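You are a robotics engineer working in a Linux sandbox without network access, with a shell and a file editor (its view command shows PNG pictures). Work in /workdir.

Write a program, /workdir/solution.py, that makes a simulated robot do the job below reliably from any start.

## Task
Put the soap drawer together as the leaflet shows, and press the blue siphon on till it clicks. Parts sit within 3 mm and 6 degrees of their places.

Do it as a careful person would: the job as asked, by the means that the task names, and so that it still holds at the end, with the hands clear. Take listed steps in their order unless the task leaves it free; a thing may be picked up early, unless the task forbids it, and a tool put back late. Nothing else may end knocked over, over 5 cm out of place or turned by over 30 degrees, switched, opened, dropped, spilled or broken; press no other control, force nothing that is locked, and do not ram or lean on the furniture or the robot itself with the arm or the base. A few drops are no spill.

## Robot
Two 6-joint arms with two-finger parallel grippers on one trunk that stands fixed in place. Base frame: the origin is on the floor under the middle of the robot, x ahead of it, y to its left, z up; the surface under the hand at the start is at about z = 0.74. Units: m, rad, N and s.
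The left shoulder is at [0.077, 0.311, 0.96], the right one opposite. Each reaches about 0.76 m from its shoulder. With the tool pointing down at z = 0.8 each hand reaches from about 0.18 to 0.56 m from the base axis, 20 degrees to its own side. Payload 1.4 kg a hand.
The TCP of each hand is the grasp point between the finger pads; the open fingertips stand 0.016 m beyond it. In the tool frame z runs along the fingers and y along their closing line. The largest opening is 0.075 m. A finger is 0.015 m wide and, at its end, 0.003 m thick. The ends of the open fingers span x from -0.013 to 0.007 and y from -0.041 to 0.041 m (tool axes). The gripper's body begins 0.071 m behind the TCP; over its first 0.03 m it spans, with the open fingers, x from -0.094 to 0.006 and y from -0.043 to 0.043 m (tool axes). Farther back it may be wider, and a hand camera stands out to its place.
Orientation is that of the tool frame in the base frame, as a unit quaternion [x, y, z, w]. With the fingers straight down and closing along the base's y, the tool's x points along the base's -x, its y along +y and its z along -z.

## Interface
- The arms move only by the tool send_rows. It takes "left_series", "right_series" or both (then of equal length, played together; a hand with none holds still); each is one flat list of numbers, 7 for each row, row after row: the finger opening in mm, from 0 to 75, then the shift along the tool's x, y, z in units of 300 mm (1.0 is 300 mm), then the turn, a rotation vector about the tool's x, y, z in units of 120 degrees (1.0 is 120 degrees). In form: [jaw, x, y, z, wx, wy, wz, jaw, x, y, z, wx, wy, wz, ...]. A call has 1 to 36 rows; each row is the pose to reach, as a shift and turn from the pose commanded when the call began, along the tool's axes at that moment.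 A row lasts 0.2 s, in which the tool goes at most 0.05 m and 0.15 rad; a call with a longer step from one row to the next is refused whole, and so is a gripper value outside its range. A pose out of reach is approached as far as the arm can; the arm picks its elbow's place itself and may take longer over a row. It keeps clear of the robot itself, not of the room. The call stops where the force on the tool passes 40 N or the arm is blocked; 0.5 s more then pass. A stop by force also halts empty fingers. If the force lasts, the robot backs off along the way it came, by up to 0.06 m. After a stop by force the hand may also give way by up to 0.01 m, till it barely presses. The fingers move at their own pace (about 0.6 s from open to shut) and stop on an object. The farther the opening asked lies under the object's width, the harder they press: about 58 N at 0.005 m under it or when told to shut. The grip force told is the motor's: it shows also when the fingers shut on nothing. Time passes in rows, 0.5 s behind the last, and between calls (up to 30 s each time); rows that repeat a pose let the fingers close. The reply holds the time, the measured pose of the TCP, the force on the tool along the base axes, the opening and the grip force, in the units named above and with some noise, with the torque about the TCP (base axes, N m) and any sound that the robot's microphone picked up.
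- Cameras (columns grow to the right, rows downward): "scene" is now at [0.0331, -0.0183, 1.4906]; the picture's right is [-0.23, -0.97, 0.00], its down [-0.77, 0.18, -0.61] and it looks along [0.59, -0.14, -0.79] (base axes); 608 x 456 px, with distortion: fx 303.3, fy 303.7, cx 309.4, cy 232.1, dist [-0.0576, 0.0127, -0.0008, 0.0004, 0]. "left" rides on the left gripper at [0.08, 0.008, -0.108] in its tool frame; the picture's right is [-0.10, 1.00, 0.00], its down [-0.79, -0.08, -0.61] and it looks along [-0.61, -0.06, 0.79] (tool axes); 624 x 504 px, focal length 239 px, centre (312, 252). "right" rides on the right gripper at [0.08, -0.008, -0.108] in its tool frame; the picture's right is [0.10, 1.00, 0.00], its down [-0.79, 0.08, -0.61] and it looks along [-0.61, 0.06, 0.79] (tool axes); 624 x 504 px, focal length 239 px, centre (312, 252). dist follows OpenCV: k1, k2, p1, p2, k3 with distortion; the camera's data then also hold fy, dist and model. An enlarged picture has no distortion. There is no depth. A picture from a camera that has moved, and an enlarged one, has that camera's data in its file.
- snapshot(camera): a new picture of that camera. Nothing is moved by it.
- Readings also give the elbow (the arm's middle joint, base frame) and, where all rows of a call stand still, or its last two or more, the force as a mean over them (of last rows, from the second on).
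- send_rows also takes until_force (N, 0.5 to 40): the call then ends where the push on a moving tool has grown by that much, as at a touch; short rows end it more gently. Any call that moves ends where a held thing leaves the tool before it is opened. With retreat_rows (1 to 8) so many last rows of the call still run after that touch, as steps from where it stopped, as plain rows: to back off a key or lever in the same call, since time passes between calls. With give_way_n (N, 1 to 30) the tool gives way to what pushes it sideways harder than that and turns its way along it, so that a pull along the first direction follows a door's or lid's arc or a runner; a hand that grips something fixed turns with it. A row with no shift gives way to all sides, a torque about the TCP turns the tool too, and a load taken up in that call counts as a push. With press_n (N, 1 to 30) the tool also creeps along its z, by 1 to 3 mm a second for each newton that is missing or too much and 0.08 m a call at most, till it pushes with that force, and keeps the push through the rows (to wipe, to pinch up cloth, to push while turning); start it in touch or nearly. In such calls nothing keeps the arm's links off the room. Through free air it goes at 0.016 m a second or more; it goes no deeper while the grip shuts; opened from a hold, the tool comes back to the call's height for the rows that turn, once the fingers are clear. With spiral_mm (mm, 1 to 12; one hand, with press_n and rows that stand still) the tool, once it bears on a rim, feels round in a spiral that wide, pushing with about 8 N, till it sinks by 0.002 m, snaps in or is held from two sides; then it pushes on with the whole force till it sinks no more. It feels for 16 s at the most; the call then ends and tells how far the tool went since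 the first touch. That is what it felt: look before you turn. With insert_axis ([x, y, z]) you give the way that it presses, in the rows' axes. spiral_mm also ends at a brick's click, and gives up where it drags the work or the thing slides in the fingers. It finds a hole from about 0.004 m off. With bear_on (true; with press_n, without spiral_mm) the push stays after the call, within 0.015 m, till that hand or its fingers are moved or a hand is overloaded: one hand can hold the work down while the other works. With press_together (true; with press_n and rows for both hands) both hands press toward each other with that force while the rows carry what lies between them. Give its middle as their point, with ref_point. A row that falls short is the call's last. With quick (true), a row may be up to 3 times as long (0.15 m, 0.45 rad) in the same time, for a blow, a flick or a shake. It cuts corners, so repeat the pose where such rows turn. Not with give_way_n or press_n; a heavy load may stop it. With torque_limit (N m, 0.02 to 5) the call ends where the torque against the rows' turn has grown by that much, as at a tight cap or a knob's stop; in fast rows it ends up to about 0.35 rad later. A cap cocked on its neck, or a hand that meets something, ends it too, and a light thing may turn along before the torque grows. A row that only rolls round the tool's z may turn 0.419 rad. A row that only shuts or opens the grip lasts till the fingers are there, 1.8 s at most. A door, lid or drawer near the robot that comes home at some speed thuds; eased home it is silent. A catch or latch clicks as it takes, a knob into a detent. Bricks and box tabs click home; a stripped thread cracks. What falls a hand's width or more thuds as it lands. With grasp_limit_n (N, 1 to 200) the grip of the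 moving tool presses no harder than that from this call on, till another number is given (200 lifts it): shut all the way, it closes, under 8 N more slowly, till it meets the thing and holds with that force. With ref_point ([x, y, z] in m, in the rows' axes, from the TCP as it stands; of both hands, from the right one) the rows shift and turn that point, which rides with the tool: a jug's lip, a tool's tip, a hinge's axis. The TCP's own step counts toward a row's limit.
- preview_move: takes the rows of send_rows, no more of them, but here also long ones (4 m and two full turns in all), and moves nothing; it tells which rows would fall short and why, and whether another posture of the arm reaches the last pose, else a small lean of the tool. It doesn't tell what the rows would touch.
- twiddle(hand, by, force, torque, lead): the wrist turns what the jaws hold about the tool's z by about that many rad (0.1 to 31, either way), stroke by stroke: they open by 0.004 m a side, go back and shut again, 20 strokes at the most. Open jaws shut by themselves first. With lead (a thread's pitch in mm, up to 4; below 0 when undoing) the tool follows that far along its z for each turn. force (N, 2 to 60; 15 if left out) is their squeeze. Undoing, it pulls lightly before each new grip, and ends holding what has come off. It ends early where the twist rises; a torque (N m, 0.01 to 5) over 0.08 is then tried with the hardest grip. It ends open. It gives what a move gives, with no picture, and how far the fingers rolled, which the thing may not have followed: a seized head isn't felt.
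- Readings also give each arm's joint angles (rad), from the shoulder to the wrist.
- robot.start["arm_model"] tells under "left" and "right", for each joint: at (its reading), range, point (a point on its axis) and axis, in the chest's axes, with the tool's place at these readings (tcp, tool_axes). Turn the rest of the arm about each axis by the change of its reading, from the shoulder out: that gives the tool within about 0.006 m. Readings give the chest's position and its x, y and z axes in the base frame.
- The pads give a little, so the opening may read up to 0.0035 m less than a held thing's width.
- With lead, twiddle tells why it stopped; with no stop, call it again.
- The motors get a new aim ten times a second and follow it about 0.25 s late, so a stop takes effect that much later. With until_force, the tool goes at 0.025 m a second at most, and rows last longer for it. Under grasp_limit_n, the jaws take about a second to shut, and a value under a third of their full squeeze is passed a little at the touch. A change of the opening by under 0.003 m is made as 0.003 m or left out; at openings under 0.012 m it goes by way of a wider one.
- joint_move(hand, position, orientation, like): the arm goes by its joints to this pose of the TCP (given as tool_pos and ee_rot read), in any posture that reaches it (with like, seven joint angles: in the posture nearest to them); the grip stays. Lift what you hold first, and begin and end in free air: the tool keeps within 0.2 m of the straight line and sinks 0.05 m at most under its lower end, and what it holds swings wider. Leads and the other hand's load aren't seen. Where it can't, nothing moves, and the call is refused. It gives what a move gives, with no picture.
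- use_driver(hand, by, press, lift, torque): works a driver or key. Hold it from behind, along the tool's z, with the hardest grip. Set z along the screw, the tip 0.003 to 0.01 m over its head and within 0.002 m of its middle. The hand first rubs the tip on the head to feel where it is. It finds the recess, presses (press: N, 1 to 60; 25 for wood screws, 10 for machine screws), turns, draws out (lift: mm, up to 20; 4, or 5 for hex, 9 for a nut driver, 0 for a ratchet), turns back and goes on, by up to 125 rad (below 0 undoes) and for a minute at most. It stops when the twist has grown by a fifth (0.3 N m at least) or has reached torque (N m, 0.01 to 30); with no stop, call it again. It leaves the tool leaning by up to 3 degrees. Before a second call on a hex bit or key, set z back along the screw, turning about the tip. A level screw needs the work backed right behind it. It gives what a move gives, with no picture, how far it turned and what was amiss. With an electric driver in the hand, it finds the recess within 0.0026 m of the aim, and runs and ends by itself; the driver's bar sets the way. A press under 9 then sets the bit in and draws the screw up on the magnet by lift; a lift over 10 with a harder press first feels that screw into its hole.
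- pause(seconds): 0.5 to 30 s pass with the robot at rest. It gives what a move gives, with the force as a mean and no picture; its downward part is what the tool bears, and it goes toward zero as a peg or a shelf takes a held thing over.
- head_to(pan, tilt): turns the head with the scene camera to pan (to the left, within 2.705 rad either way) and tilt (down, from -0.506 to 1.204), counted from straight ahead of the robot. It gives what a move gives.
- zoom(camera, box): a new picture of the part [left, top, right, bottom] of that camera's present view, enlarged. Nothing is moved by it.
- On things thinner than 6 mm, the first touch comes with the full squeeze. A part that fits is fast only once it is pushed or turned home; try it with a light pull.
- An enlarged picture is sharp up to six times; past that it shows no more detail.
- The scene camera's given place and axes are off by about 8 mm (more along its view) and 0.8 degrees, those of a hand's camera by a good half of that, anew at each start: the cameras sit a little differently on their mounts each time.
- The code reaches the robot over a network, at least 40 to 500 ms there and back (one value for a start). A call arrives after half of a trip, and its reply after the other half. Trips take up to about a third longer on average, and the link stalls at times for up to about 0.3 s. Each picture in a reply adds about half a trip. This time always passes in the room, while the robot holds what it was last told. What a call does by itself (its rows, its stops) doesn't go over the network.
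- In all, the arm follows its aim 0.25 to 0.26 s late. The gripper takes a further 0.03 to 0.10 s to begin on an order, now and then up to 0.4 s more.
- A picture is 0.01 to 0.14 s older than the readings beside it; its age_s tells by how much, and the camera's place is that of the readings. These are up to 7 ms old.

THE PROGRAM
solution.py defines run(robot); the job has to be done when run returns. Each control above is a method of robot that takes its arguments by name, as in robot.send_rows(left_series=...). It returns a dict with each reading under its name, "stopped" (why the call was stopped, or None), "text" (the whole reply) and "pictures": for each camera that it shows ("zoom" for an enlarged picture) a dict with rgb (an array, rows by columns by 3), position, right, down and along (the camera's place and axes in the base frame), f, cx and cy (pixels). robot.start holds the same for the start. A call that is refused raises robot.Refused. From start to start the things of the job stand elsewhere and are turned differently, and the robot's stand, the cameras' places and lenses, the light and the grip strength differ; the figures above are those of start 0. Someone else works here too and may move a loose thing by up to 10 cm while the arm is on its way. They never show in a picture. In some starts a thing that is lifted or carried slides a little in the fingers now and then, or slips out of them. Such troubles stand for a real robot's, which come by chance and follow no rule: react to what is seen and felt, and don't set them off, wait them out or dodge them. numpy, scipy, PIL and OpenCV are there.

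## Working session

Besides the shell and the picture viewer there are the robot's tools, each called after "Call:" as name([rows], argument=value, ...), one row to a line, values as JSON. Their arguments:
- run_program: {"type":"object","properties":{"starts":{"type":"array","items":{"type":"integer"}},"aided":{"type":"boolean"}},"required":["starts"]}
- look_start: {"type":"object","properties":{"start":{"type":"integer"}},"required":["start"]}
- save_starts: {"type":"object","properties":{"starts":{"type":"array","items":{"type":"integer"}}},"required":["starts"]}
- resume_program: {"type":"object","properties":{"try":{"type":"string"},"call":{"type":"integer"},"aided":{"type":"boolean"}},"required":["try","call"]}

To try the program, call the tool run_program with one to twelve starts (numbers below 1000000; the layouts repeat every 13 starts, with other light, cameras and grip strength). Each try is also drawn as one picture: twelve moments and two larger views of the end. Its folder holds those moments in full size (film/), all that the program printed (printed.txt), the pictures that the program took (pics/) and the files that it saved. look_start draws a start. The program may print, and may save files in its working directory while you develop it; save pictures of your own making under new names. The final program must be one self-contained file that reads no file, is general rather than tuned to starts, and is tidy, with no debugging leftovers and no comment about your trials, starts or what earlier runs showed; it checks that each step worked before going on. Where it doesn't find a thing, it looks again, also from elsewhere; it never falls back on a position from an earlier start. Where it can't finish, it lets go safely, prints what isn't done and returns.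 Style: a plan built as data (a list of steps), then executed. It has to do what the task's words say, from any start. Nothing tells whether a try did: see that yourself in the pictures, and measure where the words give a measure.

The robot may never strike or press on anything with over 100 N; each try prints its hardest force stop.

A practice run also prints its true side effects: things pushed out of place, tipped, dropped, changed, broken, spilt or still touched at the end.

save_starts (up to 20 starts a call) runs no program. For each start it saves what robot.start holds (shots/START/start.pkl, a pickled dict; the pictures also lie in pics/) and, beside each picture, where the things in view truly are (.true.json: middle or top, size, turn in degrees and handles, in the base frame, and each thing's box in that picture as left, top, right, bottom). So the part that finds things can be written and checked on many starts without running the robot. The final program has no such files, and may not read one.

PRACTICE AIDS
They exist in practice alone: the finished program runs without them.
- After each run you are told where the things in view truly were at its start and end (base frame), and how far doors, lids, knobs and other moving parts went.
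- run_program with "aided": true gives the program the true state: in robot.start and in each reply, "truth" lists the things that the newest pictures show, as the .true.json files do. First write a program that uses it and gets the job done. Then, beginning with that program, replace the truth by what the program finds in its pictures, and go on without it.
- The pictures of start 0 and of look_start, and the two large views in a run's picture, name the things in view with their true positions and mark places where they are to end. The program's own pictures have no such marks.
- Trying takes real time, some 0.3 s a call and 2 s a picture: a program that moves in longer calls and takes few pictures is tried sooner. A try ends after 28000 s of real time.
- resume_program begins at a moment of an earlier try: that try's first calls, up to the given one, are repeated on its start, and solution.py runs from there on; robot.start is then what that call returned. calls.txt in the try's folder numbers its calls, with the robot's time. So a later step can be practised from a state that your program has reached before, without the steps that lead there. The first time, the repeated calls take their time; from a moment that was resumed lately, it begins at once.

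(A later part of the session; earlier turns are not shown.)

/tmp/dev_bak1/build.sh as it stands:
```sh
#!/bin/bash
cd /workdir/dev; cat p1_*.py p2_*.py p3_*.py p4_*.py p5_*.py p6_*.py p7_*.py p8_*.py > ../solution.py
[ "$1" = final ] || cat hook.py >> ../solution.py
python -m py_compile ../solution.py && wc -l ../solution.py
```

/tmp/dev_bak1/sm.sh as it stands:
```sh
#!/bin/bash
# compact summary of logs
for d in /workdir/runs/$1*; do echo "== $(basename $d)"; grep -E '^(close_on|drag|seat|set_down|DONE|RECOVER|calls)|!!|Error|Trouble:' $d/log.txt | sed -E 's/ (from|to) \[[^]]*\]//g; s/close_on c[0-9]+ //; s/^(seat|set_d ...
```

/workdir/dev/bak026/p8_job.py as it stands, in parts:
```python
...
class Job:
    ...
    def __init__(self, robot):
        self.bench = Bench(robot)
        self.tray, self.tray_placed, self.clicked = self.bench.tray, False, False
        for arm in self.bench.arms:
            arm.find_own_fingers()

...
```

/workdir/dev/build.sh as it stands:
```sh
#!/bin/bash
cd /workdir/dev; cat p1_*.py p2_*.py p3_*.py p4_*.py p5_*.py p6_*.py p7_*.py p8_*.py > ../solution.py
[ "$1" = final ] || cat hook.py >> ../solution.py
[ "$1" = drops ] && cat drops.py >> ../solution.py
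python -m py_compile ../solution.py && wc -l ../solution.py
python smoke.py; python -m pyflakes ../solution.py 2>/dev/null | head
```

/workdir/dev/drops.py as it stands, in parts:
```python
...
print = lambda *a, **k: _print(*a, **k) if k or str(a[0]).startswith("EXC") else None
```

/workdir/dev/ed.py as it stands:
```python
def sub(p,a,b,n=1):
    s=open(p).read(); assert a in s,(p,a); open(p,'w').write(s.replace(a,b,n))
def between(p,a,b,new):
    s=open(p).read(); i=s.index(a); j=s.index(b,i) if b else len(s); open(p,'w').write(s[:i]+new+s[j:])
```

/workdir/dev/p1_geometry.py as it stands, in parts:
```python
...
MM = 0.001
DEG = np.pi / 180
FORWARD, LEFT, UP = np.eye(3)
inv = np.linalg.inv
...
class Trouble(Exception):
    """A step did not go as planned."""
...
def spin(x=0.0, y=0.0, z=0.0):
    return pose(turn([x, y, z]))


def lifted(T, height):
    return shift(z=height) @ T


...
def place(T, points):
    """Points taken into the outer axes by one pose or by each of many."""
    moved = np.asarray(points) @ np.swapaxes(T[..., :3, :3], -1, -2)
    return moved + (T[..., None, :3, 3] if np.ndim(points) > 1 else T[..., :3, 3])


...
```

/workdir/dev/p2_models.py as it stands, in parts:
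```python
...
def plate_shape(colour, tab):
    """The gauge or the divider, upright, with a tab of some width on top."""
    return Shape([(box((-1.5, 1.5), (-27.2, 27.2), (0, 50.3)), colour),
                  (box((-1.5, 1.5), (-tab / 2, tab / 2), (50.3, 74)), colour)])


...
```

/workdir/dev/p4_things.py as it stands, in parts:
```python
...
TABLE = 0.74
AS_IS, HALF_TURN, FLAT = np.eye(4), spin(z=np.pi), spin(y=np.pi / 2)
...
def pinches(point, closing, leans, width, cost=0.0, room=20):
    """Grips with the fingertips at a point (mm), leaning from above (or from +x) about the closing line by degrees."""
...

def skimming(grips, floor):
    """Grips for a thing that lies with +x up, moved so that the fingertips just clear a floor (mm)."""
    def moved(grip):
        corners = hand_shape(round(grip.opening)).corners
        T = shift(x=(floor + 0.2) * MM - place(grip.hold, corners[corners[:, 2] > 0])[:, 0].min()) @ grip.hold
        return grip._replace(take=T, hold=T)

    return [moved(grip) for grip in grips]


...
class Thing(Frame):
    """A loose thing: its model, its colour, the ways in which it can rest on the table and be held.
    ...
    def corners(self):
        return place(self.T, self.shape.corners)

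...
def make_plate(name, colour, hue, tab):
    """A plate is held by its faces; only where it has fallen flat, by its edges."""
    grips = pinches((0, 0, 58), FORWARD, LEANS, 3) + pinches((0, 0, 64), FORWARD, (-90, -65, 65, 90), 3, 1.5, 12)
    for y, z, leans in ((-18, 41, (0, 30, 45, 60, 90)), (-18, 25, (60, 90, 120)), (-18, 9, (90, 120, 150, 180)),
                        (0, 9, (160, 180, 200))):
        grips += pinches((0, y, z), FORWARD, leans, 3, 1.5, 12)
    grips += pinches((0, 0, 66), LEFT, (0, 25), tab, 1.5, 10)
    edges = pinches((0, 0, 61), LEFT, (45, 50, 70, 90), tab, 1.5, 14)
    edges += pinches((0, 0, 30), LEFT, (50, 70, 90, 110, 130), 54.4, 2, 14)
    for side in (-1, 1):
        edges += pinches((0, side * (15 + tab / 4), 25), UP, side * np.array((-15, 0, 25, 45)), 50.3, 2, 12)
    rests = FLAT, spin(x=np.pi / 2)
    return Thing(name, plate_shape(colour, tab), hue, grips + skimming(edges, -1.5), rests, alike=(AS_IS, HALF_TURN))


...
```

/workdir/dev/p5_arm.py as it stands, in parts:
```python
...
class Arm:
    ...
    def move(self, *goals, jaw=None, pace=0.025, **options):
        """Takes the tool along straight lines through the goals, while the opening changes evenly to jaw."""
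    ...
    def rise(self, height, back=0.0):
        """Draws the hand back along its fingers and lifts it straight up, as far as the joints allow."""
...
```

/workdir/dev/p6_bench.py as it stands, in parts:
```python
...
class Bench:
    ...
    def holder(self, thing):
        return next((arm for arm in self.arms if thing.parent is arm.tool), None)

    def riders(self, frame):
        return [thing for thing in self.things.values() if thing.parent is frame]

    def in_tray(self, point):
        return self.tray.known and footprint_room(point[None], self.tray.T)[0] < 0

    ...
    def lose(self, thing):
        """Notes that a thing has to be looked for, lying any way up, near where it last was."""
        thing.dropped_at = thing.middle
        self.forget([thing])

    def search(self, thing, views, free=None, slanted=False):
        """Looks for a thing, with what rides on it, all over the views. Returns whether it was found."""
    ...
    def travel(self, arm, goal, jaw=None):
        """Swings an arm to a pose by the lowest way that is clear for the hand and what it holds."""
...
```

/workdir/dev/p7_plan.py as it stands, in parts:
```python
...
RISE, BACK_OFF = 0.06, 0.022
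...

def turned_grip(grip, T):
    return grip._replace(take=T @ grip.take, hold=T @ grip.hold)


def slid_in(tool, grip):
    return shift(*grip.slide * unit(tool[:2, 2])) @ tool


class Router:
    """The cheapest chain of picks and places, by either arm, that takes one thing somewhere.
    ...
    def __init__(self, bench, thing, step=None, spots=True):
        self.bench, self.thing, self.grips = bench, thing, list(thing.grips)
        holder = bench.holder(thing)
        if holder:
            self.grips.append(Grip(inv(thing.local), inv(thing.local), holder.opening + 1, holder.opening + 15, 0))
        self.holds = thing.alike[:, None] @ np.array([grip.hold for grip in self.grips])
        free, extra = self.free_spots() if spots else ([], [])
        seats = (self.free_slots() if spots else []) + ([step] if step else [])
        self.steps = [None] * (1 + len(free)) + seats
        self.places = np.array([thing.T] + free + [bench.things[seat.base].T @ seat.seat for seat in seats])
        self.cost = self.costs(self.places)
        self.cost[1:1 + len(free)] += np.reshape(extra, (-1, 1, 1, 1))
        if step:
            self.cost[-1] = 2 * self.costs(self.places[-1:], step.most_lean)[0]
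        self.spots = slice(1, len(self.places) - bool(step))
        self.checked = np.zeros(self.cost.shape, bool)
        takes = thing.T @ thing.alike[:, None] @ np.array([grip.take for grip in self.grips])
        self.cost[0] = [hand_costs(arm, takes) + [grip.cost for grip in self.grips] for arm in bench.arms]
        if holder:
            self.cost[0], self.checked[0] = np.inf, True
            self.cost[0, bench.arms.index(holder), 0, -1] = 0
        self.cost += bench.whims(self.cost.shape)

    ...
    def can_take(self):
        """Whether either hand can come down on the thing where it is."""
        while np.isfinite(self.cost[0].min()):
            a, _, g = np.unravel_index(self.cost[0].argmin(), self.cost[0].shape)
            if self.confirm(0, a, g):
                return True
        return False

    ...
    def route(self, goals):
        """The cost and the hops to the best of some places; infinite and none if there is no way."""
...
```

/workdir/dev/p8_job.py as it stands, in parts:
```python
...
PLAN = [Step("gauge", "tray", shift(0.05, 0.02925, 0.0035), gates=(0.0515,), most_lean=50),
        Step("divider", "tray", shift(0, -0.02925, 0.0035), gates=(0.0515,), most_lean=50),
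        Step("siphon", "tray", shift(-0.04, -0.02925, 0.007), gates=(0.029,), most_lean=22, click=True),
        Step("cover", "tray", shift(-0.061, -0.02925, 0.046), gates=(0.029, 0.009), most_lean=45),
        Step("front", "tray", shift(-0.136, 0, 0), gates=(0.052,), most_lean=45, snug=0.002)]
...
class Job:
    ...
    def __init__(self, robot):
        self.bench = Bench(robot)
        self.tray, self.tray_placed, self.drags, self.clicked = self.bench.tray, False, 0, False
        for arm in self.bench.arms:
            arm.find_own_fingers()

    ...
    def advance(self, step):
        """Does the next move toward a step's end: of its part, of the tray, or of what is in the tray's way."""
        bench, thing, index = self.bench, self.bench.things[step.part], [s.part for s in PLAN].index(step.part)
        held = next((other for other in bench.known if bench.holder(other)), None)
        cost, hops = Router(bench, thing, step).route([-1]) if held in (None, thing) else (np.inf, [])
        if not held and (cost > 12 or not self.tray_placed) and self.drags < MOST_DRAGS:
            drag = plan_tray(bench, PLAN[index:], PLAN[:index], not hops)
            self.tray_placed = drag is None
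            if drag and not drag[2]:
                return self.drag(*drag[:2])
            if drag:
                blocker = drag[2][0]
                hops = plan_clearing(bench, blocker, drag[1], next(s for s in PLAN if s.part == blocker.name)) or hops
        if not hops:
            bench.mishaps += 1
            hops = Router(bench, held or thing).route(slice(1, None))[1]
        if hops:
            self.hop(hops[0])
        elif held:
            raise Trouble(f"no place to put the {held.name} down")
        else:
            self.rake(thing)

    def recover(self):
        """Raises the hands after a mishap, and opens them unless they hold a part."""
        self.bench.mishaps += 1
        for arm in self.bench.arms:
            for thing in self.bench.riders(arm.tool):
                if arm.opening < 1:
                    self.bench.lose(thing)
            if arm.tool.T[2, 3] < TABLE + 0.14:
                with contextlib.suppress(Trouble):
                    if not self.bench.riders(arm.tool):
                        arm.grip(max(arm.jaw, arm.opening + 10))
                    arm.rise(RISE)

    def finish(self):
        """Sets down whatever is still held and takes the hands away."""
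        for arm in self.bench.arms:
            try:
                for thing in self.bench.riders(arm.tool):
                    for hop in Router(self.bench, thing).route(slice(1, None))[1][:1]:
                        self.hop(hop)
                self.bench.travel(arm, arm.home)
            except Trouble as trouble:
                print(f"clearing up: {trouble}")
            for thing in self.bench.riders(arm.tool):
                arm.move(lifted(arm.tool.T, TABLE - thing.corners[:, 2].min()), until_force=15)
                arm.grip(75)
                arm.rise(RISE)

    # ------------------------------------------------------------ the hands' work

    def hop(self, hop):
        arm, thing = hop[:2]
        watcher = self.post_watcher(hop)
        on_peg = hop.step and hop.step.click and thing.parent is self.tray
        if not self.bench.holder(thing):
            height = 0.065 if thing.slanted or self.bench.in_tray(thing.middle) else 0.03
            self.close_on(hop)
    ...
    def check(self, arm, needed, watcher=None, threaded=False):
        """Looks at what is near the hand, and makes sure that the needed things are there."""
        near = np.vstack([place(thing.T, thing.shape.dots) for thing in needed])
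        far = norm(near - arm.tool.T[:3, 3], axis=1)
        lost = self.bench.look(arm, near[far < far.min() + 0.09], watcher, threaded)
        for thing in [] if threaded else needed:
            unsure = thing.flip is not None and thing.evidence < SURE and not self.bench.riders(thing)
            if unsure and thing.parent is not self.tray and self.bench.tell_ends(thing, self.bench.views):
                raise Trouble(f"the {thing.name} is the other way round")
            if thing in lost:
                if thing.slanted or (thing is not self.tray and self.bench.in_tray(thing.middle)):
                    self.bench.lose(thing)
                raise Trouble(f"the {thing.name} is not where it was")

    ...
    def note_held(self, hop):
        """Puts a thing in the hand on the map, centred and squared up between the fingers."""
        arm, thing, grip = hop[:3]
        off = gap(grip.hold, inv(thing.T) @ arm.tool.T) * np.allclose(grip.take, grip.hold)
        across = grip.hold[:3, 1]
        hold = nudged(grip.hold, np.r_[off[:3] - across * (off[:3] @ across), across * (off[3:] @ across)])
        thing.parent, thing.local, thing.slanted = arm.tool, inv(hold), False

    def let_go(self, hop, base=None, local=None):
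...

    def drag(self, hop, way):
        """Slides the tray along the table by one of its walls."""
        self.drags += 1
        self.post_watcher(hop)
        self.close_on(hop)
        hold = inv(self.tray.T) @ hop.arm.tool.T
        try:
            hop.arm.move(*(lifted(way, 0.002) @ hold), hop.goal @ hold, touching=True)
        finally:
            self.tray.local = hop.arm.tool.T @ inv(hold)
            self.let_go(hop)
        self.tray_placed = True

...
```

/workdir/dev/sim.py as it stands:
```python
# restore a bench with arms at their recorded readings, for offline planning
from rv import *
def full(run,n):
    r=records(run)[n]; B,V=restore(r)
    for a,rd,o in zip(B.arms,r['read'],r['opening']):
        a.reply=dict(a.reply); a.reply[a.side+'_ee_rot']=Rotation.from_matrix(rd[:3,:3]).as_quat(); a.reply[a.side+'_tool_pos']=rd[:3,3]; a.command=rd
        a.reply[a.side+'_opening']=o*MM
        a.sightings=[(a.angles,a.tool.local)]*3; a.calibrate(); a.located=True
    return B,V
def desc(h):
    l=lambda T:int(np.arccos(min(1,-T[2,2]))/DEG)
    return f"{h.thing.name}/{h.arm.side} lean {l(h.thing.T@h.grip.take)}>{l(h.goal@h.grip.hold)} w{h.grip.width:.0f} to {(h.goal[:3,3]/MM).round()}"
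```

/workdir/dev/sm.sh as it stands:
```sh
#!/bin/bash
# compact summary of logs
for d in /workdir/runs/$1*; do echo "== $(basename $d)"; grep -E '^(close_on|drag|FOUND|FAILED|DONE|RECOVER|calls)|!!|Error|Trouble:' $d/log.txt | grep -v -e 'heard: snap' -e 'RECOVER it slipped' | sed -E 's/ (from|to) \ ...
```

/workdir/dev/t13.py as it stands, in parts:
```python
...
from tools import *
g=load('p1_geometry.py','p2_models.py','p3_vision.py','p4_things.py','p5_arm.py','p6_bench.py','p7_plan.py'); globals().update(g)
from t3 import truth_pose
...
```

View /tmp/a.png

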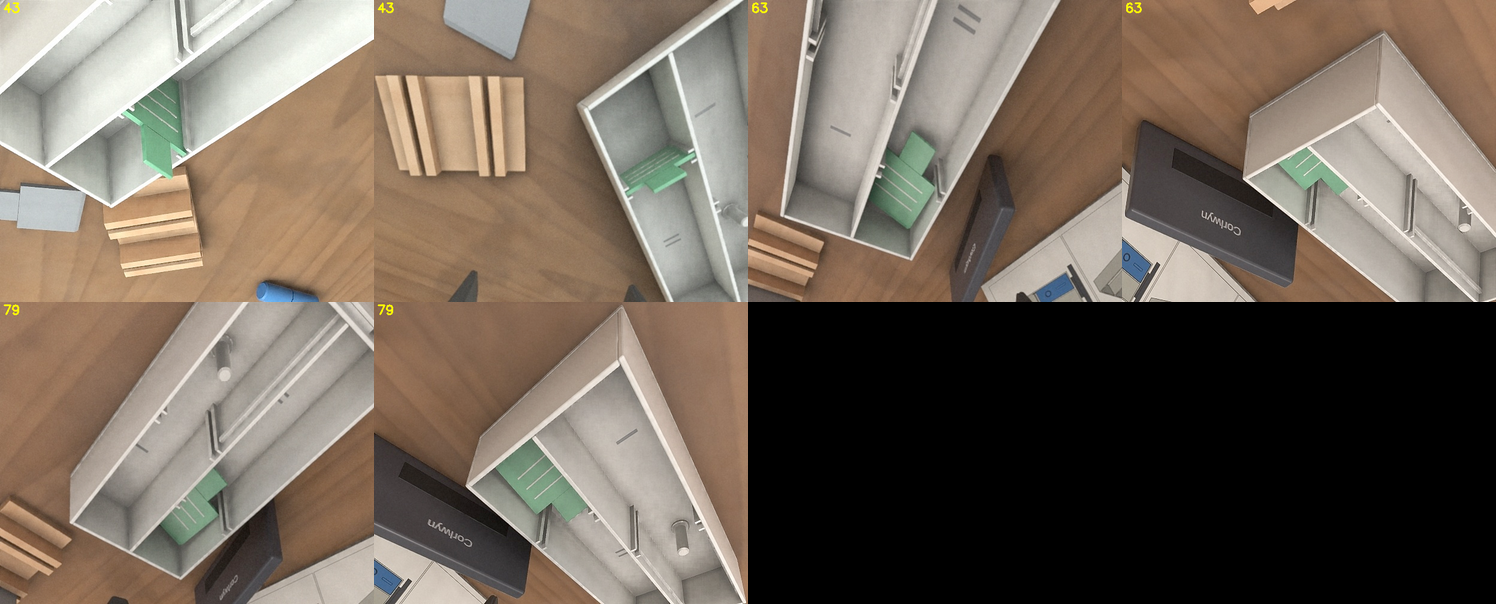

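```bash
cd /workdir/dev; python - <<'E'
from ed import *
between('p8_job.py','    def finish(self):','    # ------------------------------------------------------------ the hands','''    def finish(self):
        """Sets down whatever is still held and takes the hands away."""
        for arm in self.bench.arms:
            try:
                for thing in self.bench.riders(arm.tool):
                    self.put_away(thing)
                self.bench.travel(arm, arm.home)
            except Trouble as trouble:
                print(f"clearing up: {trouble}")

''')
sub('p8_job.py','''    def drag(self, hop, way):''','''    def put_away(self, thing):
        """Lowers a held thing by feel, on a free spot if there is one, and lets it go to be looked for afresh."""
        arm, router = self.bench.holder(thing), Router(self.bench, thing)
        with contextlib.suppress(Trouble):
            for hop in router.route(router.on_table)[1][:1]:
                self.bench.travel(arm, lifted(hop.goal, 0.03) @ inv(thing.local))
            arm.move(lifted(arm.tool.T, TABLE - thing.corners[:, 2].min()), pace=0.005, until_force=15)
        arm.grip(arm.opening + 20)
        self.bench.lose(thing)
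        self.doubts = 0
        arm.rise(RISE - BACK_OFF, BACK_OFF)

    def drag(self, hop, way):''')
sub('p8_job.py','''        self.tray, self.tray_placed, self.drags, self.clicked = self.bench.tray, False, 0, False
''','''        self.tray, self.tray_placed, self.clicked = self.bench.tray, False, False
        self.drags = self.doubts = 0
''')
sub('p8_job.py','''        cost, hops = Router(bench, thing, step).route([-1]) if''','''        if held and self.doubts > 1:
            return self.put_away(held)
        cost, hops = Router(bench, thing, step).route([-1]) if''')
sub('p8_job.py','''            raise Trouble(f"no place to put the {held.name} down")''','''            self.put_away(held)''')
sub('p8_job.py','''                if thing.slanted or (thing is not self.tray and self.bench.in_tray(thing.middle)):
''','''                if self.bench.holder(thing):
                    self.doubts += 1
                elif thing.slanted or (thing is not self.tray and self.bench.in_tray(thing.middle)):
''')
sub('p8_job.py','''        thing.parent, thing.local, thing.slanted = arm.tool, inv(hold), False
''','''        thing.parent, thing.local, thing.slanted, self.doubts = arm.tool, inv(hold), False, 0
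''')
sub('p8_job.py','''        self.bench.lose(thing)
        self.doubts = 0
''','''        self.bench.lose(thing)
''')
sub('p7_plan.py','''        self.spots = slice(1, len(self.places) - bool(step))
''','''        self.on_table, self.spots = slice(1, 1 + len(free)), slice(1, len(self.places) - bool(step))
''')
sub('p4_things.py','''    rests = FLAT, spin(x=np.pi / 2)
    return Thing(name, plate_shape(colour, tab), hue, grips + skimming(edges, -1.5), rests, alike=(AS_IS, HALF_TURN))''','''    askew = [turned_grip(grip, spin(z=angle * DEG)) for angle in (-25, -13, 13, 25)
             for grip in pinches((-5, 0, 63), LEFT, (60, 90), tab, 4, 12)]
    grips += skimming(edges, -1.5) + askew
    return Thing(name, plate_shape(colour, tab), hue, grips, (FLAT, spin(x=np.pi / 2)), alike=(AS_IS, HALF_TURN))''')
between('p7_plan.py','def turned_grip','def slid_in','')
sub('p4_things.py','def skimming(','''def turned_grip(grip, T):
    return grip._replace(take=T @ grip.take, hold=T @ grip.hold)


def skimming(''')
E
cat > t35.py <<'E'
from sim import *
for n in (63,79):
    B,V=full('028_start112',n); th=B.things['gauge']; at=th.dropped_at; th.parent=th.local=None
    for m in range(4):
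        B.mishaps=m
        if B.search(th,V,slanted=True) and th.slanted: break
    B.mishaps=0
    print(n, th.known and ((th.middle/MM).round(), place(inv(B.tray.T),th.middle)/MM, (inv(B.tray.T)@th.T)[:3,:3].round(2)))
    if th.known:
        r=Router(B,th,PLAN[0]); print(r.can_take(), [desc(h) for h in r.route([-1])[1]])
E
python t35.py
```

```text
63 (array([532.,  60., 755.]), array([69.9871, 30.7629, 15.0535]), array([[ 0.02, -0.06, -1.  ],
       [ 0.39, -0.92,  0.06],
       [-0.92, -0.39,  0.  ]]))
False []
79 False
```

```bash
cd /workdir/dev; python - <<'E'
from ed import *
between('p4_things.py','    askew = [turned_grip(grip, spin(z=angle','def make_cover','''    rests = FLAT, spin(x=np.pi / 2)
    return Thing(name, plate_shape(colour, tab), hue, grips + skimming(edges, -1.5), rests, alike=(AS_IS, HALF_TURN))


''')
E
./build.sh drops
```

```text
2173 ../solution.py
smoke ok
```

Call:
run_program(starts=[113,114,115,116,117,118])

```text
start 113: the program ran to its end; ended at 931 s after 606 calls; force stops 0; side effects: none; picture: runs/029_start113/film.png
truly, at the start (base frame, m): soap drawer tray middle [0.42, -0.024, 0.767], turned -131.0 degrees; liquid gauge middle [0.447, -0.244, 0.785], turned -52.0 degrees; drawer divider middle [0.485, -0.291, 0.785], turned -52.0 degrees; softener cover middle [0.422, 0.175, 0.752], turned 174.0 degrees; drawer front middle [0.631, 0.287, 0.779], turned 94.0 degrees; siphon middle [0.681, -0.123, 0.749], turned 157.0 degrees; slotted block middle [0.465, -0.266, 0.753], turned -52.0 degrees
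truly, at the end (base frame, m): soap drawer tray middle [0.42, -0.024, 0.767], turned -132.0 degrees; liquid gauge middle [0.406, -0.084, 0.781], turned -132.0 degrees; drawer divider middle [0.395, -0.008, 0.781], turned 49.0 degrees; softener cover middle [0.436, 0.038, 0.798], turned -131.0 degrees; drawer front middle [0.42, 0.337, 0.751], turned 5.0 degrees; siphon middle [0.422, 0.022, 0.781], turned -52.0 degrees; slotted block middle [0.468, -0.271, 0.753], turned -52.0 degrees

start 114: the program ran to its end; ended at 745 s after 484 calls; force stops 0; side effects: none; picture: runs/029_start114/film.png
truly, at the start (base frame, m): soap drawer tray middle [0.599, -0.033, 0.767], turned 68.0 degrees; liquid gauge middle [0.422, -0.277, 0.785], turned -112.0 degrees; drawer divider middle [0.4, -0.333, 0.785], turned -112.0 degrees; softener cover middle [0.411, -0.003, 0.752], turned -61.0 degrees; drawer front middle [0.543, 0.212, 0.779], turned 53.0 degrees; siphon middle [0.649, -0.245, 0.749], turned -23.0 degrees; slotted block middle [0.412, -0.303, 0.753], turned -112.0 degrees
truly, at the end (base frame, m): soap drawer tray middle [0.409, -0.082, 0.767], turned 3.0 degrees; liquid gauge middle [0.462, -0.05, 0.781], turned 3.0 degrees; drawer divider middle [0.415, -0.111, 0.781], turned 3.0 degrees; softener cover middle [0.353, -0.115, 0.798], turned 3.0 degrees; drawer front middle [0.282, -0.088, 0.78], turned 3.0 degrees; siphon middle [0.375, -0.113, 0.781], turned -143.0 degrees; slotted block middle [0.411, -0.304, 0.753], turned -112.0 degrees

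start 115: the program ran to its end; ended at 1053 s after 862 calls; force stops 3, the hardest at 44 N; side effects: none; picture: runs/029_start115/film.png
truly, at the start (base frame, m): soap drawer tray middle [0.633, 0.101, 0.767], turned -78.0 degrees; liquid gauge middle [0.53, -0.188, 0.785], turned -117.0 degrees; drawer divider middle [0.502, -0.242, 0.785], turned -117.0 degrees; softener cover middle [0.47, 0.247, 0.752], turned -127.0 degrees; drawer front middle [0.433, 0.083, 0.779], turned -59.0 degrees; siphon middle [0.431, -0.047, 0.749], turned 179.0 degrees; slotted block middle [0.517, -0.214, 0.753], turned -117.0 degrees
truly, at the end (base frame, m): soap drawer tray middle [0.473, 0.047, 0.767], turned -109.0 degrees; liquid gauge middle [0.484, -0.014, 0.781], turned -109.0 degrees; drawer divider middle [0.442, 0.044, 0.76], turned -18.0 degrees; softener cover middle [0.464, 0.11, 0.798], turned -109.0 degrees; drawer front middle [0.514, 0.167, 0.78], turned -109.0 degrees; siphon middle [0.457, 0.09, 0.781], turned -79.0 degrees; slotted block middle [0.517, -0.215, 0.753], turned -118.0 degrees

start 116: the program ran to its end; ended at 1271 s after 792 calls; force stops 0; side effects: none; picture: runs/029_start116/film.png
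truly, at the start (base frame, m): soap drawer tray middle [0.439, 0.01, 0.767], turned 43.0 degrees; liquid gauge middle [0.452, -0.221, 0.785], turned -54.0 degrees; drawer divider middle [0.488, -0.27, 0.785], turned -54.0 degrees; softener cover middle [0.258, 0.237, 0.752], turned -127.0 degrees; drawer front middle [0.574, 0.31, 0.779], turned 101.0 degrees; siphon middle [0.409, -0.366, 0.749], turned -26.0 degrees; slotted block middle [0.469, -0.244, 0.753], turned -54.0 degrees
truly, at the end (base frame, m): soap drawer tray middle [0.394, -0.039, 0.767], turned 30.0 degrees; liquid gauge middle [0.427, 0.013, 0.781], turned 30.0 degrees; drawer divider middle [0.413, -0.063, 0.781], turned -150.0 degrees; softener cover middle [0.354, -0.02, 0.755], turned 33.0 degrees; drawer front middle [0.574, 0.31, 0.779], turned 101.0 degrees; siphon middle [0.378, -0.082, 0.781], turned 151.0 degrees; slotted block middle [0.473, -0.245, 0.753], turned -54.0 degrees

start 117: the program ran to its end; ended at 1105 s after 634 calls; force stops 0; side effects: none; picture: runs/029_start117/film.png
truly, at the start (base frame, m): soap drawer tray middle [0.547, 0.024, 0.767], turned 6.0 degrees; liquid gauge middle [0.497, -0.138, 0.785], turned -105.0 degrees; drawer divider middle [0.482, -0.197, 0.785], turned -105.0 degrees; softener cover middle [0.56, 0.213, 0.752], turned -48.0 degrees; drawer front middle [0.448, 0.189, 0.779], turned 1.0 degrees; siphon middle [0.371, -0.315, 0.749], turned 98.0 degrees; slotted block middle [0.49, -0.166, 0.753], turned -105.0 degrees
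truly, at the end (base frame, m): soap drawer tray middle [0.347, 0.119, 0.767], turned 8.0 degrees; liquid gauge middle [0.395, 0.156, 0.781], turned -172.0 degrees; drawer divider middle [0.5, -0.143, 0.741], turned -104.0 degrees; softener cover middle [0.56, 0.213, 0.752], turned -48.0 degrees; drawer front middle [0.433, 0.261, 0.779], turned -14.0 degrees; siphon middle [0.371, -0.315, 0.749], turned 98.0 degrees

start 118: the program ran to its end; ended at 1185 s after 952 calls; force stops 0; side effects: none; picture: runs/029_start118/film.png
truly, at the start (base frame, m): soap drawer tray middle [0.482, -0.038, 0.767], turned 158.0 degrees; liquid gauge middle [0.535, -0.213, 0.785], turned -113.0 degrees; drawer divider middle [0.511, -0.269, 0.785], turned -113.0 degrees; softener cover middle [0.488, 0.288, 0.752], turned 137.0 degrees; drawer front middle [0.725, 0.198, 0.779], turned 4.0 degrees; siphon middle [0.631, 0.125, 0.749], turned 93.0 degrees; slotted block middle [0.524, -0.24, 0.753], turned -113.0 degrees
truly, at the end (base frame, m): soap drawer tray middle [0.408, 0.005, 0.767], turned -120.0 degrees; liquid gauge middle [0.407, -0.056, 0.781], turned 60.0 degrees; drawer divider middle [0.441, 0.004, 0.745], turned 68.0 degrees; softener cover middle [0.412, 0.069, 0.798], turned -120.0 degrees; drawer front middle [0.473, 0.115, 0.78], turned -120.0 degrees; siphon middle [0.401, 0.051, 0.781], turned -143.0 degrees; slotted block middle [0.53, -0.23, 0.753], turned -114.0 degrees
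```

```bash
cd /workdir/dev; ./sm.sh 029 | cut -c1-2600
```

```text
== 029_start113
gauge/r:1>0 w3 tray;OK-ga;divider/r:2>0 w3 tray;DROP;@ [513,-188,741] up[-1.0,0,0] #21;divider/r:14>14 w50;divider/r:40>49 w36 block;divider/r:5>0 w3 tray;OK-di;siphon/r:44>45 w18;siphon/r:0>0 w18 tray;DROP;@ [504,-134,773] up[0,0,-1.0] slant #78;siphon/r:0>0 w18 SLANT tray;OK-si;cover/l:0>0 w6 tray;DROP;@ [401,116,752] up[0,0,1.0] #99;cover/l:0>0 w6 tray;OK-co;front/l:29>29 w14;DROP;@ [481,285,751] up[1.0,0,0] #123;front/l:45>45 w15;R:front is not where it was;front/l:49>40 w15;R:front is the other way round;front/l:44>45 w15;R:front is the other way round;front/l:44>45 w15;R:front is the other way round;front/l:0>0 w0 RAKE;R:front is the other way round;FAILED front the front would not go in;calls 606 real 926 cpu 181;
== 029_start114
cover/l:0>0 w6;R:cover is not where it was;drag;tray/r:25>24 w3;gauge/r:10>9 w3 tray;DROP;@ [419,-270,785] up[0.1,0,1.0] on block #16;gauge/r:20>19 w3 tray;OK-ga;divider/r:2>0 w3 tray;OK-di;siphon/r:30>29 w18;siphon/r:33>55 w18;DROP;@ [484,-407,749] up[-1.0,0.3,0] #59;siphon/r:44>45 w18;siphon/r:0>0 w18 tray;OK-si;cover/r:9>10 w6 tray;DROP;@ [380,-49,755] up[0,0,1.0] INTRAY[-30,30] #90;cover/r:19>19 w30 tray;OK-co;front/l:10>10 w14 tray;OK-fr;calls 484 real 709 cpu 131;
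== 029_start115
front/l:0>0 w14;DROP;@ [384,94,779] up[0,0,1.0] #8;front/l:0>0 w14;siphon/r:45>45 w18;DROP;@ [272,-83,749] up[-0.3,-1.0,0] #24;drag;tray/l:25>24 w6;gauge/r:20>19 w3 tray;DROP;@ [541,-139,742] up[-1.0,0,0] #37;gauge/r:15>14 w0 RAKE;@ [547,-138,746] up[-1.0,-0.2,0] slant #44;gauge/r:35>45 w50 SLANT;gauge/r:40>49 w3 tray;OK-ga;divider/r:10>9 w3 tray;DROP;@ [462,53,768] up[0.4,0.9,0.1] slant INTRAY[-51,5] #73;3x R:no way to pick up the divider;FAILED divider the divider would not go in;siphon/r:0>0 w18;siphon/r:44>45 w18;siphon/l:0>0 w18 tray; !! 461 t557 stops so far: 1, the hardest at 44 N | (left hand): the force on the tool passed its limit at 44 ; !! 473 t572 stops so far: 2, the hardest at 44 N | (left hand): the force on the tool passed its limit at 42 ; !! 497 t602 stops so far: 3, the hardest at 44 N | (left hand): the force on the tool passed its limit at 42 ;R:siphon does not thread in;siphon/l:2>0 w18 tray;R:siphon is not where it was;@ [433,35,776] up[0,0,-1.0] slant INTRAY[19,-31] #135;siphon/l:9>9 w18 SLANT tray;OK-si;cover/l:0>0 w6 tray;DROP;@ False #163;@ False #165;cover/l:1>1 w54;cover/l:51>49 w54;cover/l:0>0 w6 tray;OK-co;front/l:9>9 w14 tray;OK-fr;calls 862 real 1335 cpu 317;
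== 029_start116
drag;tray/l:0>0 w3;gauge/r:2>0 w3 tray;DROP;@ [439,-155,746] up[-1.0,-0.1,0] slant #14;gauge/r:6>0 w24 SLANT;R:fingers shut to 0 mm on the gauge;gauge/r:6>0 w50 SLANT;R:fingers shut to 0 mm on the gauge;gauge/r:0>0 w0 RAKE SLANT;@ [448,-143,741] up[-1.0,0,0] #31;gauge/r:0>0 w24;gauge/l:45>44 w50;gauge/r:50>40 w3 tray;OK-ga;divider/r:10>10 w3 tray;DROP;@ [427,-143,741] up[-1.0,0,0] #73;divider/r:14>15 w50;divider/r:39>50 w36 block;@ [520,-303,755] up[-0.9,0,0.4] slant #106;divider/r:22>45 w36 SLANT block;R:divider is not where it was;@ [500,-354,741] up[-1.0,0,0] #112;divider/r:44>45 w36 block;@ [532,-295,755] up[0.9,0,0.4] slant #136;divider/r:22>45 w36 SLANT block;divider/r:20>20 w3 tray;OK-di;siphon/r:0>0 w18;DROP;@ [386,-357,749] up[-1.0,0,0] #168;siphon/r:27>61 w18;siphon/r:0>0 w18 tray;OK-si;cover/l:9>10 w6 tray;DROP;7x R:no clear way for the right arm;FAILED cover the cover would not go in;8x R:no clear way for the right arm;FAILED front the front would not go in;calls 792 real 1196 cpu 237;
== 029_start117
drag;tray/l:0>0 w3;gauge/r:20>20 w3 tray;DROP;@ [452,46,797] up[-1.0,0,0] slant INTRAY[47,43] #13;gauge/l:19>20 w24 SLANT;gauge/r:45>45 w24 block;R:gauge is not where it was;gauge/r:20>20 w24;gauge/r:45>45 w24 block;R:gauge does not thread in; !! 229 t393 (right hand): the force on the tool changed by as much as was asked; the commanded pose now lies ;@ False #58;@ False #60;@ [496,-141,767] up[-1.0,0,0] slant #64;gauge/r:39>49 w54 SLANT block;R:right arm cannot reach;@ [507,-124,786] up[-0.1,0,1.0] on block #74;gauge/r:30>29 w3 tray;OK-ga;divider/r:44>44 w36 block;DROP;@ [422,-263,741] up[1.0,0,0] #95;divider/r:39>49 w54 block;divider/r:11>9 w3 tray;6x R:tray is not where it was;FAILED divider the divider would not go in;4x R:block is not where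 it was;FAILED siphon the siphon would not go in;4x R:block is not where it was;FAILED front the front would not go in;calls 634 real 1218 cpu 243;
== 029_start118
drag;tray/r:0>0 w3;gauge/r:10>10 w3 tray;DROP;@ [531,-98,742] up[-1.0,0,0] #13;gauge/r:15>15 w50;SLIP;@ [330,-225,742] up[-1.0,0,0] #21;gauge/r:44>45 w24 block;R:gauge does not thread in; !! 180 t220 (right hand): the force on the tool changed by as much as was asked; the commanded pose now lies ;@ [535,-224,769] up[-1.0,0,0] slant #46;gauge/r:39>50 w54 SLANT block;gauge/r:11>10 w3 tray;OK-ga;divider/r:9>10 w3 tray;DROP;@ False #79;@ [439,-4,744] up[-1.0,0,0] INTRAY[-13,29] #81;divider/r:15>15 w0 RAKE;@ False #88;@ False #90;@ False #94;@ False #96;@ False #100;@ [440,-5,744] up[-1.0,0,0] INTRAY[-14,29] #102;divider/l:14>15 w0 RAKE;@ [442,-2,744] up[-1.0,0,0] INTRAY[-17,29] #109;divider/r:15>14 w0 RAKE;@ False #116;@ [443,-2,744] up[-1.0,0,0] INTRAY[-17,29] #118;divider/r:15>15 w0 RAKE;@ False #125;@ False #127;@ [445,-1,744] up[-1.0,0,0] INTRAY[-17,29] #131;divider/r:15>15 w0 RAKE;@ [445,-1,747] up[-1.0,0,0] slant INTRAY[-17,29] #138;divider/r:16>14 w0 RAKE SLANT;@ [447,1,744] up[-1.0,0,0] INTRAY[-20,29] #145;FAILED divider the divider would not go in;siphon/l:44>45 w18 SWIVEL;siphon/l:0>0 w18 tray;OK-si;cover/l:10>9 w6 tray;DROP;@ [486,258,752] up[0,0,1.0] #177;cover/l:0>0 w6 tray;OK-co;front/l:64>64 w14 SWIVEL;R:front is not where it was;front/l:64>64 w14 SWIVEL;SLIP;@ [741,188,779] up[0,0,1.0] #205;front/l:63>64 w14;front/l:9>10 w14 tray;OK-fr;calls 952 real 1254 cpu 310;
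```

```bash
cd /workdir/runs; grep -n -B8 -A6 -m1 'no clear way' 029_start116/log.txt | cut -c1-220; echo; grep -n -B12 -A22 -m1 'tray is not where' 029_start117/log.txt | cut -c1-200
```

```text
338-  look#195 c780 l tool[-0.0 0.0 0.3 -0.0 -0.0 0.0] co0.92/271
339-   send c781 l n2 jaw5.1 read-cmd[0.5 0.0 -0.2 0.0 -0.0 0.2] F[-1.4 -0.4  0.8]
340-  look#196 c783 l tool[0.0 0.0 0.0 0.0 0.0 0.0] co0.86/274 slid[-0.1 0.2 -0.4 0.2 0.2 0.2]
341-thread c783 t1227 
342-   !! forced drop row 48
343-   send c787 l n2 jaw0.0 read-cmd[0.2 0.0 0.6 -0.3 0.0 0.1] F[-0.1 -1.7 -0.1]
344-RECOVER it slipped
345-   send c788 l n2 jaw9.9 read-cmd[0.1 0.3 0.2 -0.2 0.1 0.1] F[ 0.6 -1.   0.5]
346:RECOVER no clear way for the right arm
347-RECOVER no clear way for the right arm
348-RECOVER no clear way for the right arm
349-RECOVER no clear way for the right arm
350-RECOVER no clear way for the right arm
351-RECOVER no clear way for the right arm
352-RECOVER no clear way for the right arm

198-   send c447 r n2 jaw68.0 read-cmd[0.6 1.6 2.5 1.3 -0.2 0.0] F[-0.5  0.1  0.2]
199-  look#107 c450 r tool[-0.2 0.3 -0.8 -0.2 -0.0 0.1] bl0.78/640 di0.77/345
200-  table#108 c459 known ['tr', 'bl', 'ga', 'di', 'co', 'fr', 'si']
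201-  look#109 c462 l tool[-1.4 1.7 -0.4 0.2 -0.0 -0.2] tr0.81/640 bl0.71/204 ga0.81/105 fr0.91/137
202-close_on c462 t797 divider/right lean 11>9 w3 tray from [ 493. -176.  748.] to [403. -24. 744.]
203-  look#110 c465 r tool[-1.4 0.5 1.1 0.3 -0.5 -0.4] bl0.73/573 di0.72/243
204-  look#111 c467 r tool[-0.0 0.3 -0.0 -0.1 -0.0 0.0] bl0.80/320 di0.68/230
205-  look#112 c469 r tool[0.0 -0.1 0.0 -0.1 -0.1 -0.0] bl0.78/320 di0.70/194
206-   send c470 r n2 jaw2.2 read-cmd[-0.1 -0.2 -0.2 -0.0 -0.1 -0.1] F[ 1.  -1.1  4.1]
207-  look#113 c472 r tool[-0.3 -0.8 0.8 -0.1 -0.1 0.4] bl0.18/320 di0.66/203 slid[10.1 -0.4 -4.5 0.2 7.8 -0.3] LOST block
208-thread c472 t822 
209-  look#114 c477 r tool[-0.1 0.8 -2.1 -0.8 0.0 -0.8] tr0.08/788 bl0.00/297 ga0.00/234 di0.77/342 co0.89/239 fr0.01/35 slid[-11.6 0.3 1.4 -0.2 -10.3 0.2] seat[3.9 6.0 75.3 8.7 -0.9 -1.2] LOST tray,b
210:RECOVER the tray is not where it was
211-  table#115 c481 known ['bl', 'di', 'co', 'si']
212-  search tray [367,66,767] up[-0.0,0.0,1.0] 
213-  search front [439,214,779] up[0.0,-0.0,1.0] 
214-  look#116 c486 l tool[-0.3 1.4 -0.1 0.1 -0.4 -0.7] tr0.79/640 bl0.05/294 fr0.92/210 LOST block
215-thread c486 t832 
216-  look#117 c490 r tool[4.7 -2.1 0.3 -1.3 -0.7 -0.2] tr0.32/718 ga0.02/169 di0.81/282 co0.85/124 fr0.16/142 bl0.01/320 slid[-0.4 -0.2 1.7 0.3 -0.2 0.6] seat[22.7 -4.6 80.4 -2.2 -2.1 2.4] LOST tray,
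217-RECOVER the tray is not where it was
218-  table#118 c494 known ['tr', 'bl', 'ga', 'di', 'co', 'si']
219-  search front [434,259,779] up[-0.0,-0.0,1.0] 
220-  look#119 c498 l tool[5.4 0.9 0.0 0.1 -0.3 -0.6] tr0.34/640 bl0.01/262 ga0.02/86 fr0.79/153 LOST tray,block,gauge
221-thread c498 t855 
222-  look#120 c502 r tool[7.2 -2.4 -0.8 -1.2 -0.6 -0.2] tr0.33/754 ga0.03/174 di0.83/286 co0.85/116 fr0.12/64 bl0.02/320 slid[-0.0 -0.3 -0.4 0.2 -0.1 0.2] seat[14.8 -10.7 76.4 -2.3 -2.1 0.6] LOST tra
223-RECOVER the tray is not where it was
224-  table#121 c506 known ['tr', 'bl', 'ga', 'di', 'co', 'fr', 'si']
225-  look#122 c509 l tool[5.6 -0.3 -0.2 0.2 -0.3 -0.4] tr0.36/640 bl0.04/287 ga0.03/88 fr0.77/144 LOST tray,block,gauge
226-thread c509 t877 
227-  look#123 c511 r tool[-0.4 -1.0 -0.5 -0.2 0.2 0.2] tr0.32/414 ga0.04/166 di0.82/251 fr0.07/51 bl0.01/320 slid[-0.3 -0.2 -0.1 -0.1 -0.1 0.1] seat[11.5 -12.4 75.7 -2.8 -1.8 0.6] LOST tray,gauge,fro
228-RECOVER the tray is not where it was
229-  table#124 c515 known ['tr', 'bl', 'ga', 'di', 'co', 'fr', 'si']
230-  look#125 c518 l tool[5.7 -0.8 -0.1 0.2 -0.4 -0.2] tr0.37/640 bl0.02/284 ga0.03/89 fr0.77/143 LOST tray,block,gauge
231-thread c518 t877 
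232-  look#126 c520 r tool[-0.3 -0.7 -0.2 -0.1 0.3 0.1] tr0.35/414 ga0.03/176 di0.83/252 fr0.05/51 bl0.00/320 slid[-0.2 -0.1 0.0 0.0 -0.2 0.1] seat[9.9 -13.4 75.4 -2.9 -1.5 0.7] LOST tray,gauge,front,
```

```bash
cd /workdir/dev; python rv.py 029_start117 112 113 114 115 117 119 -c 4 -s 0.6
```

```text
(no output)
```

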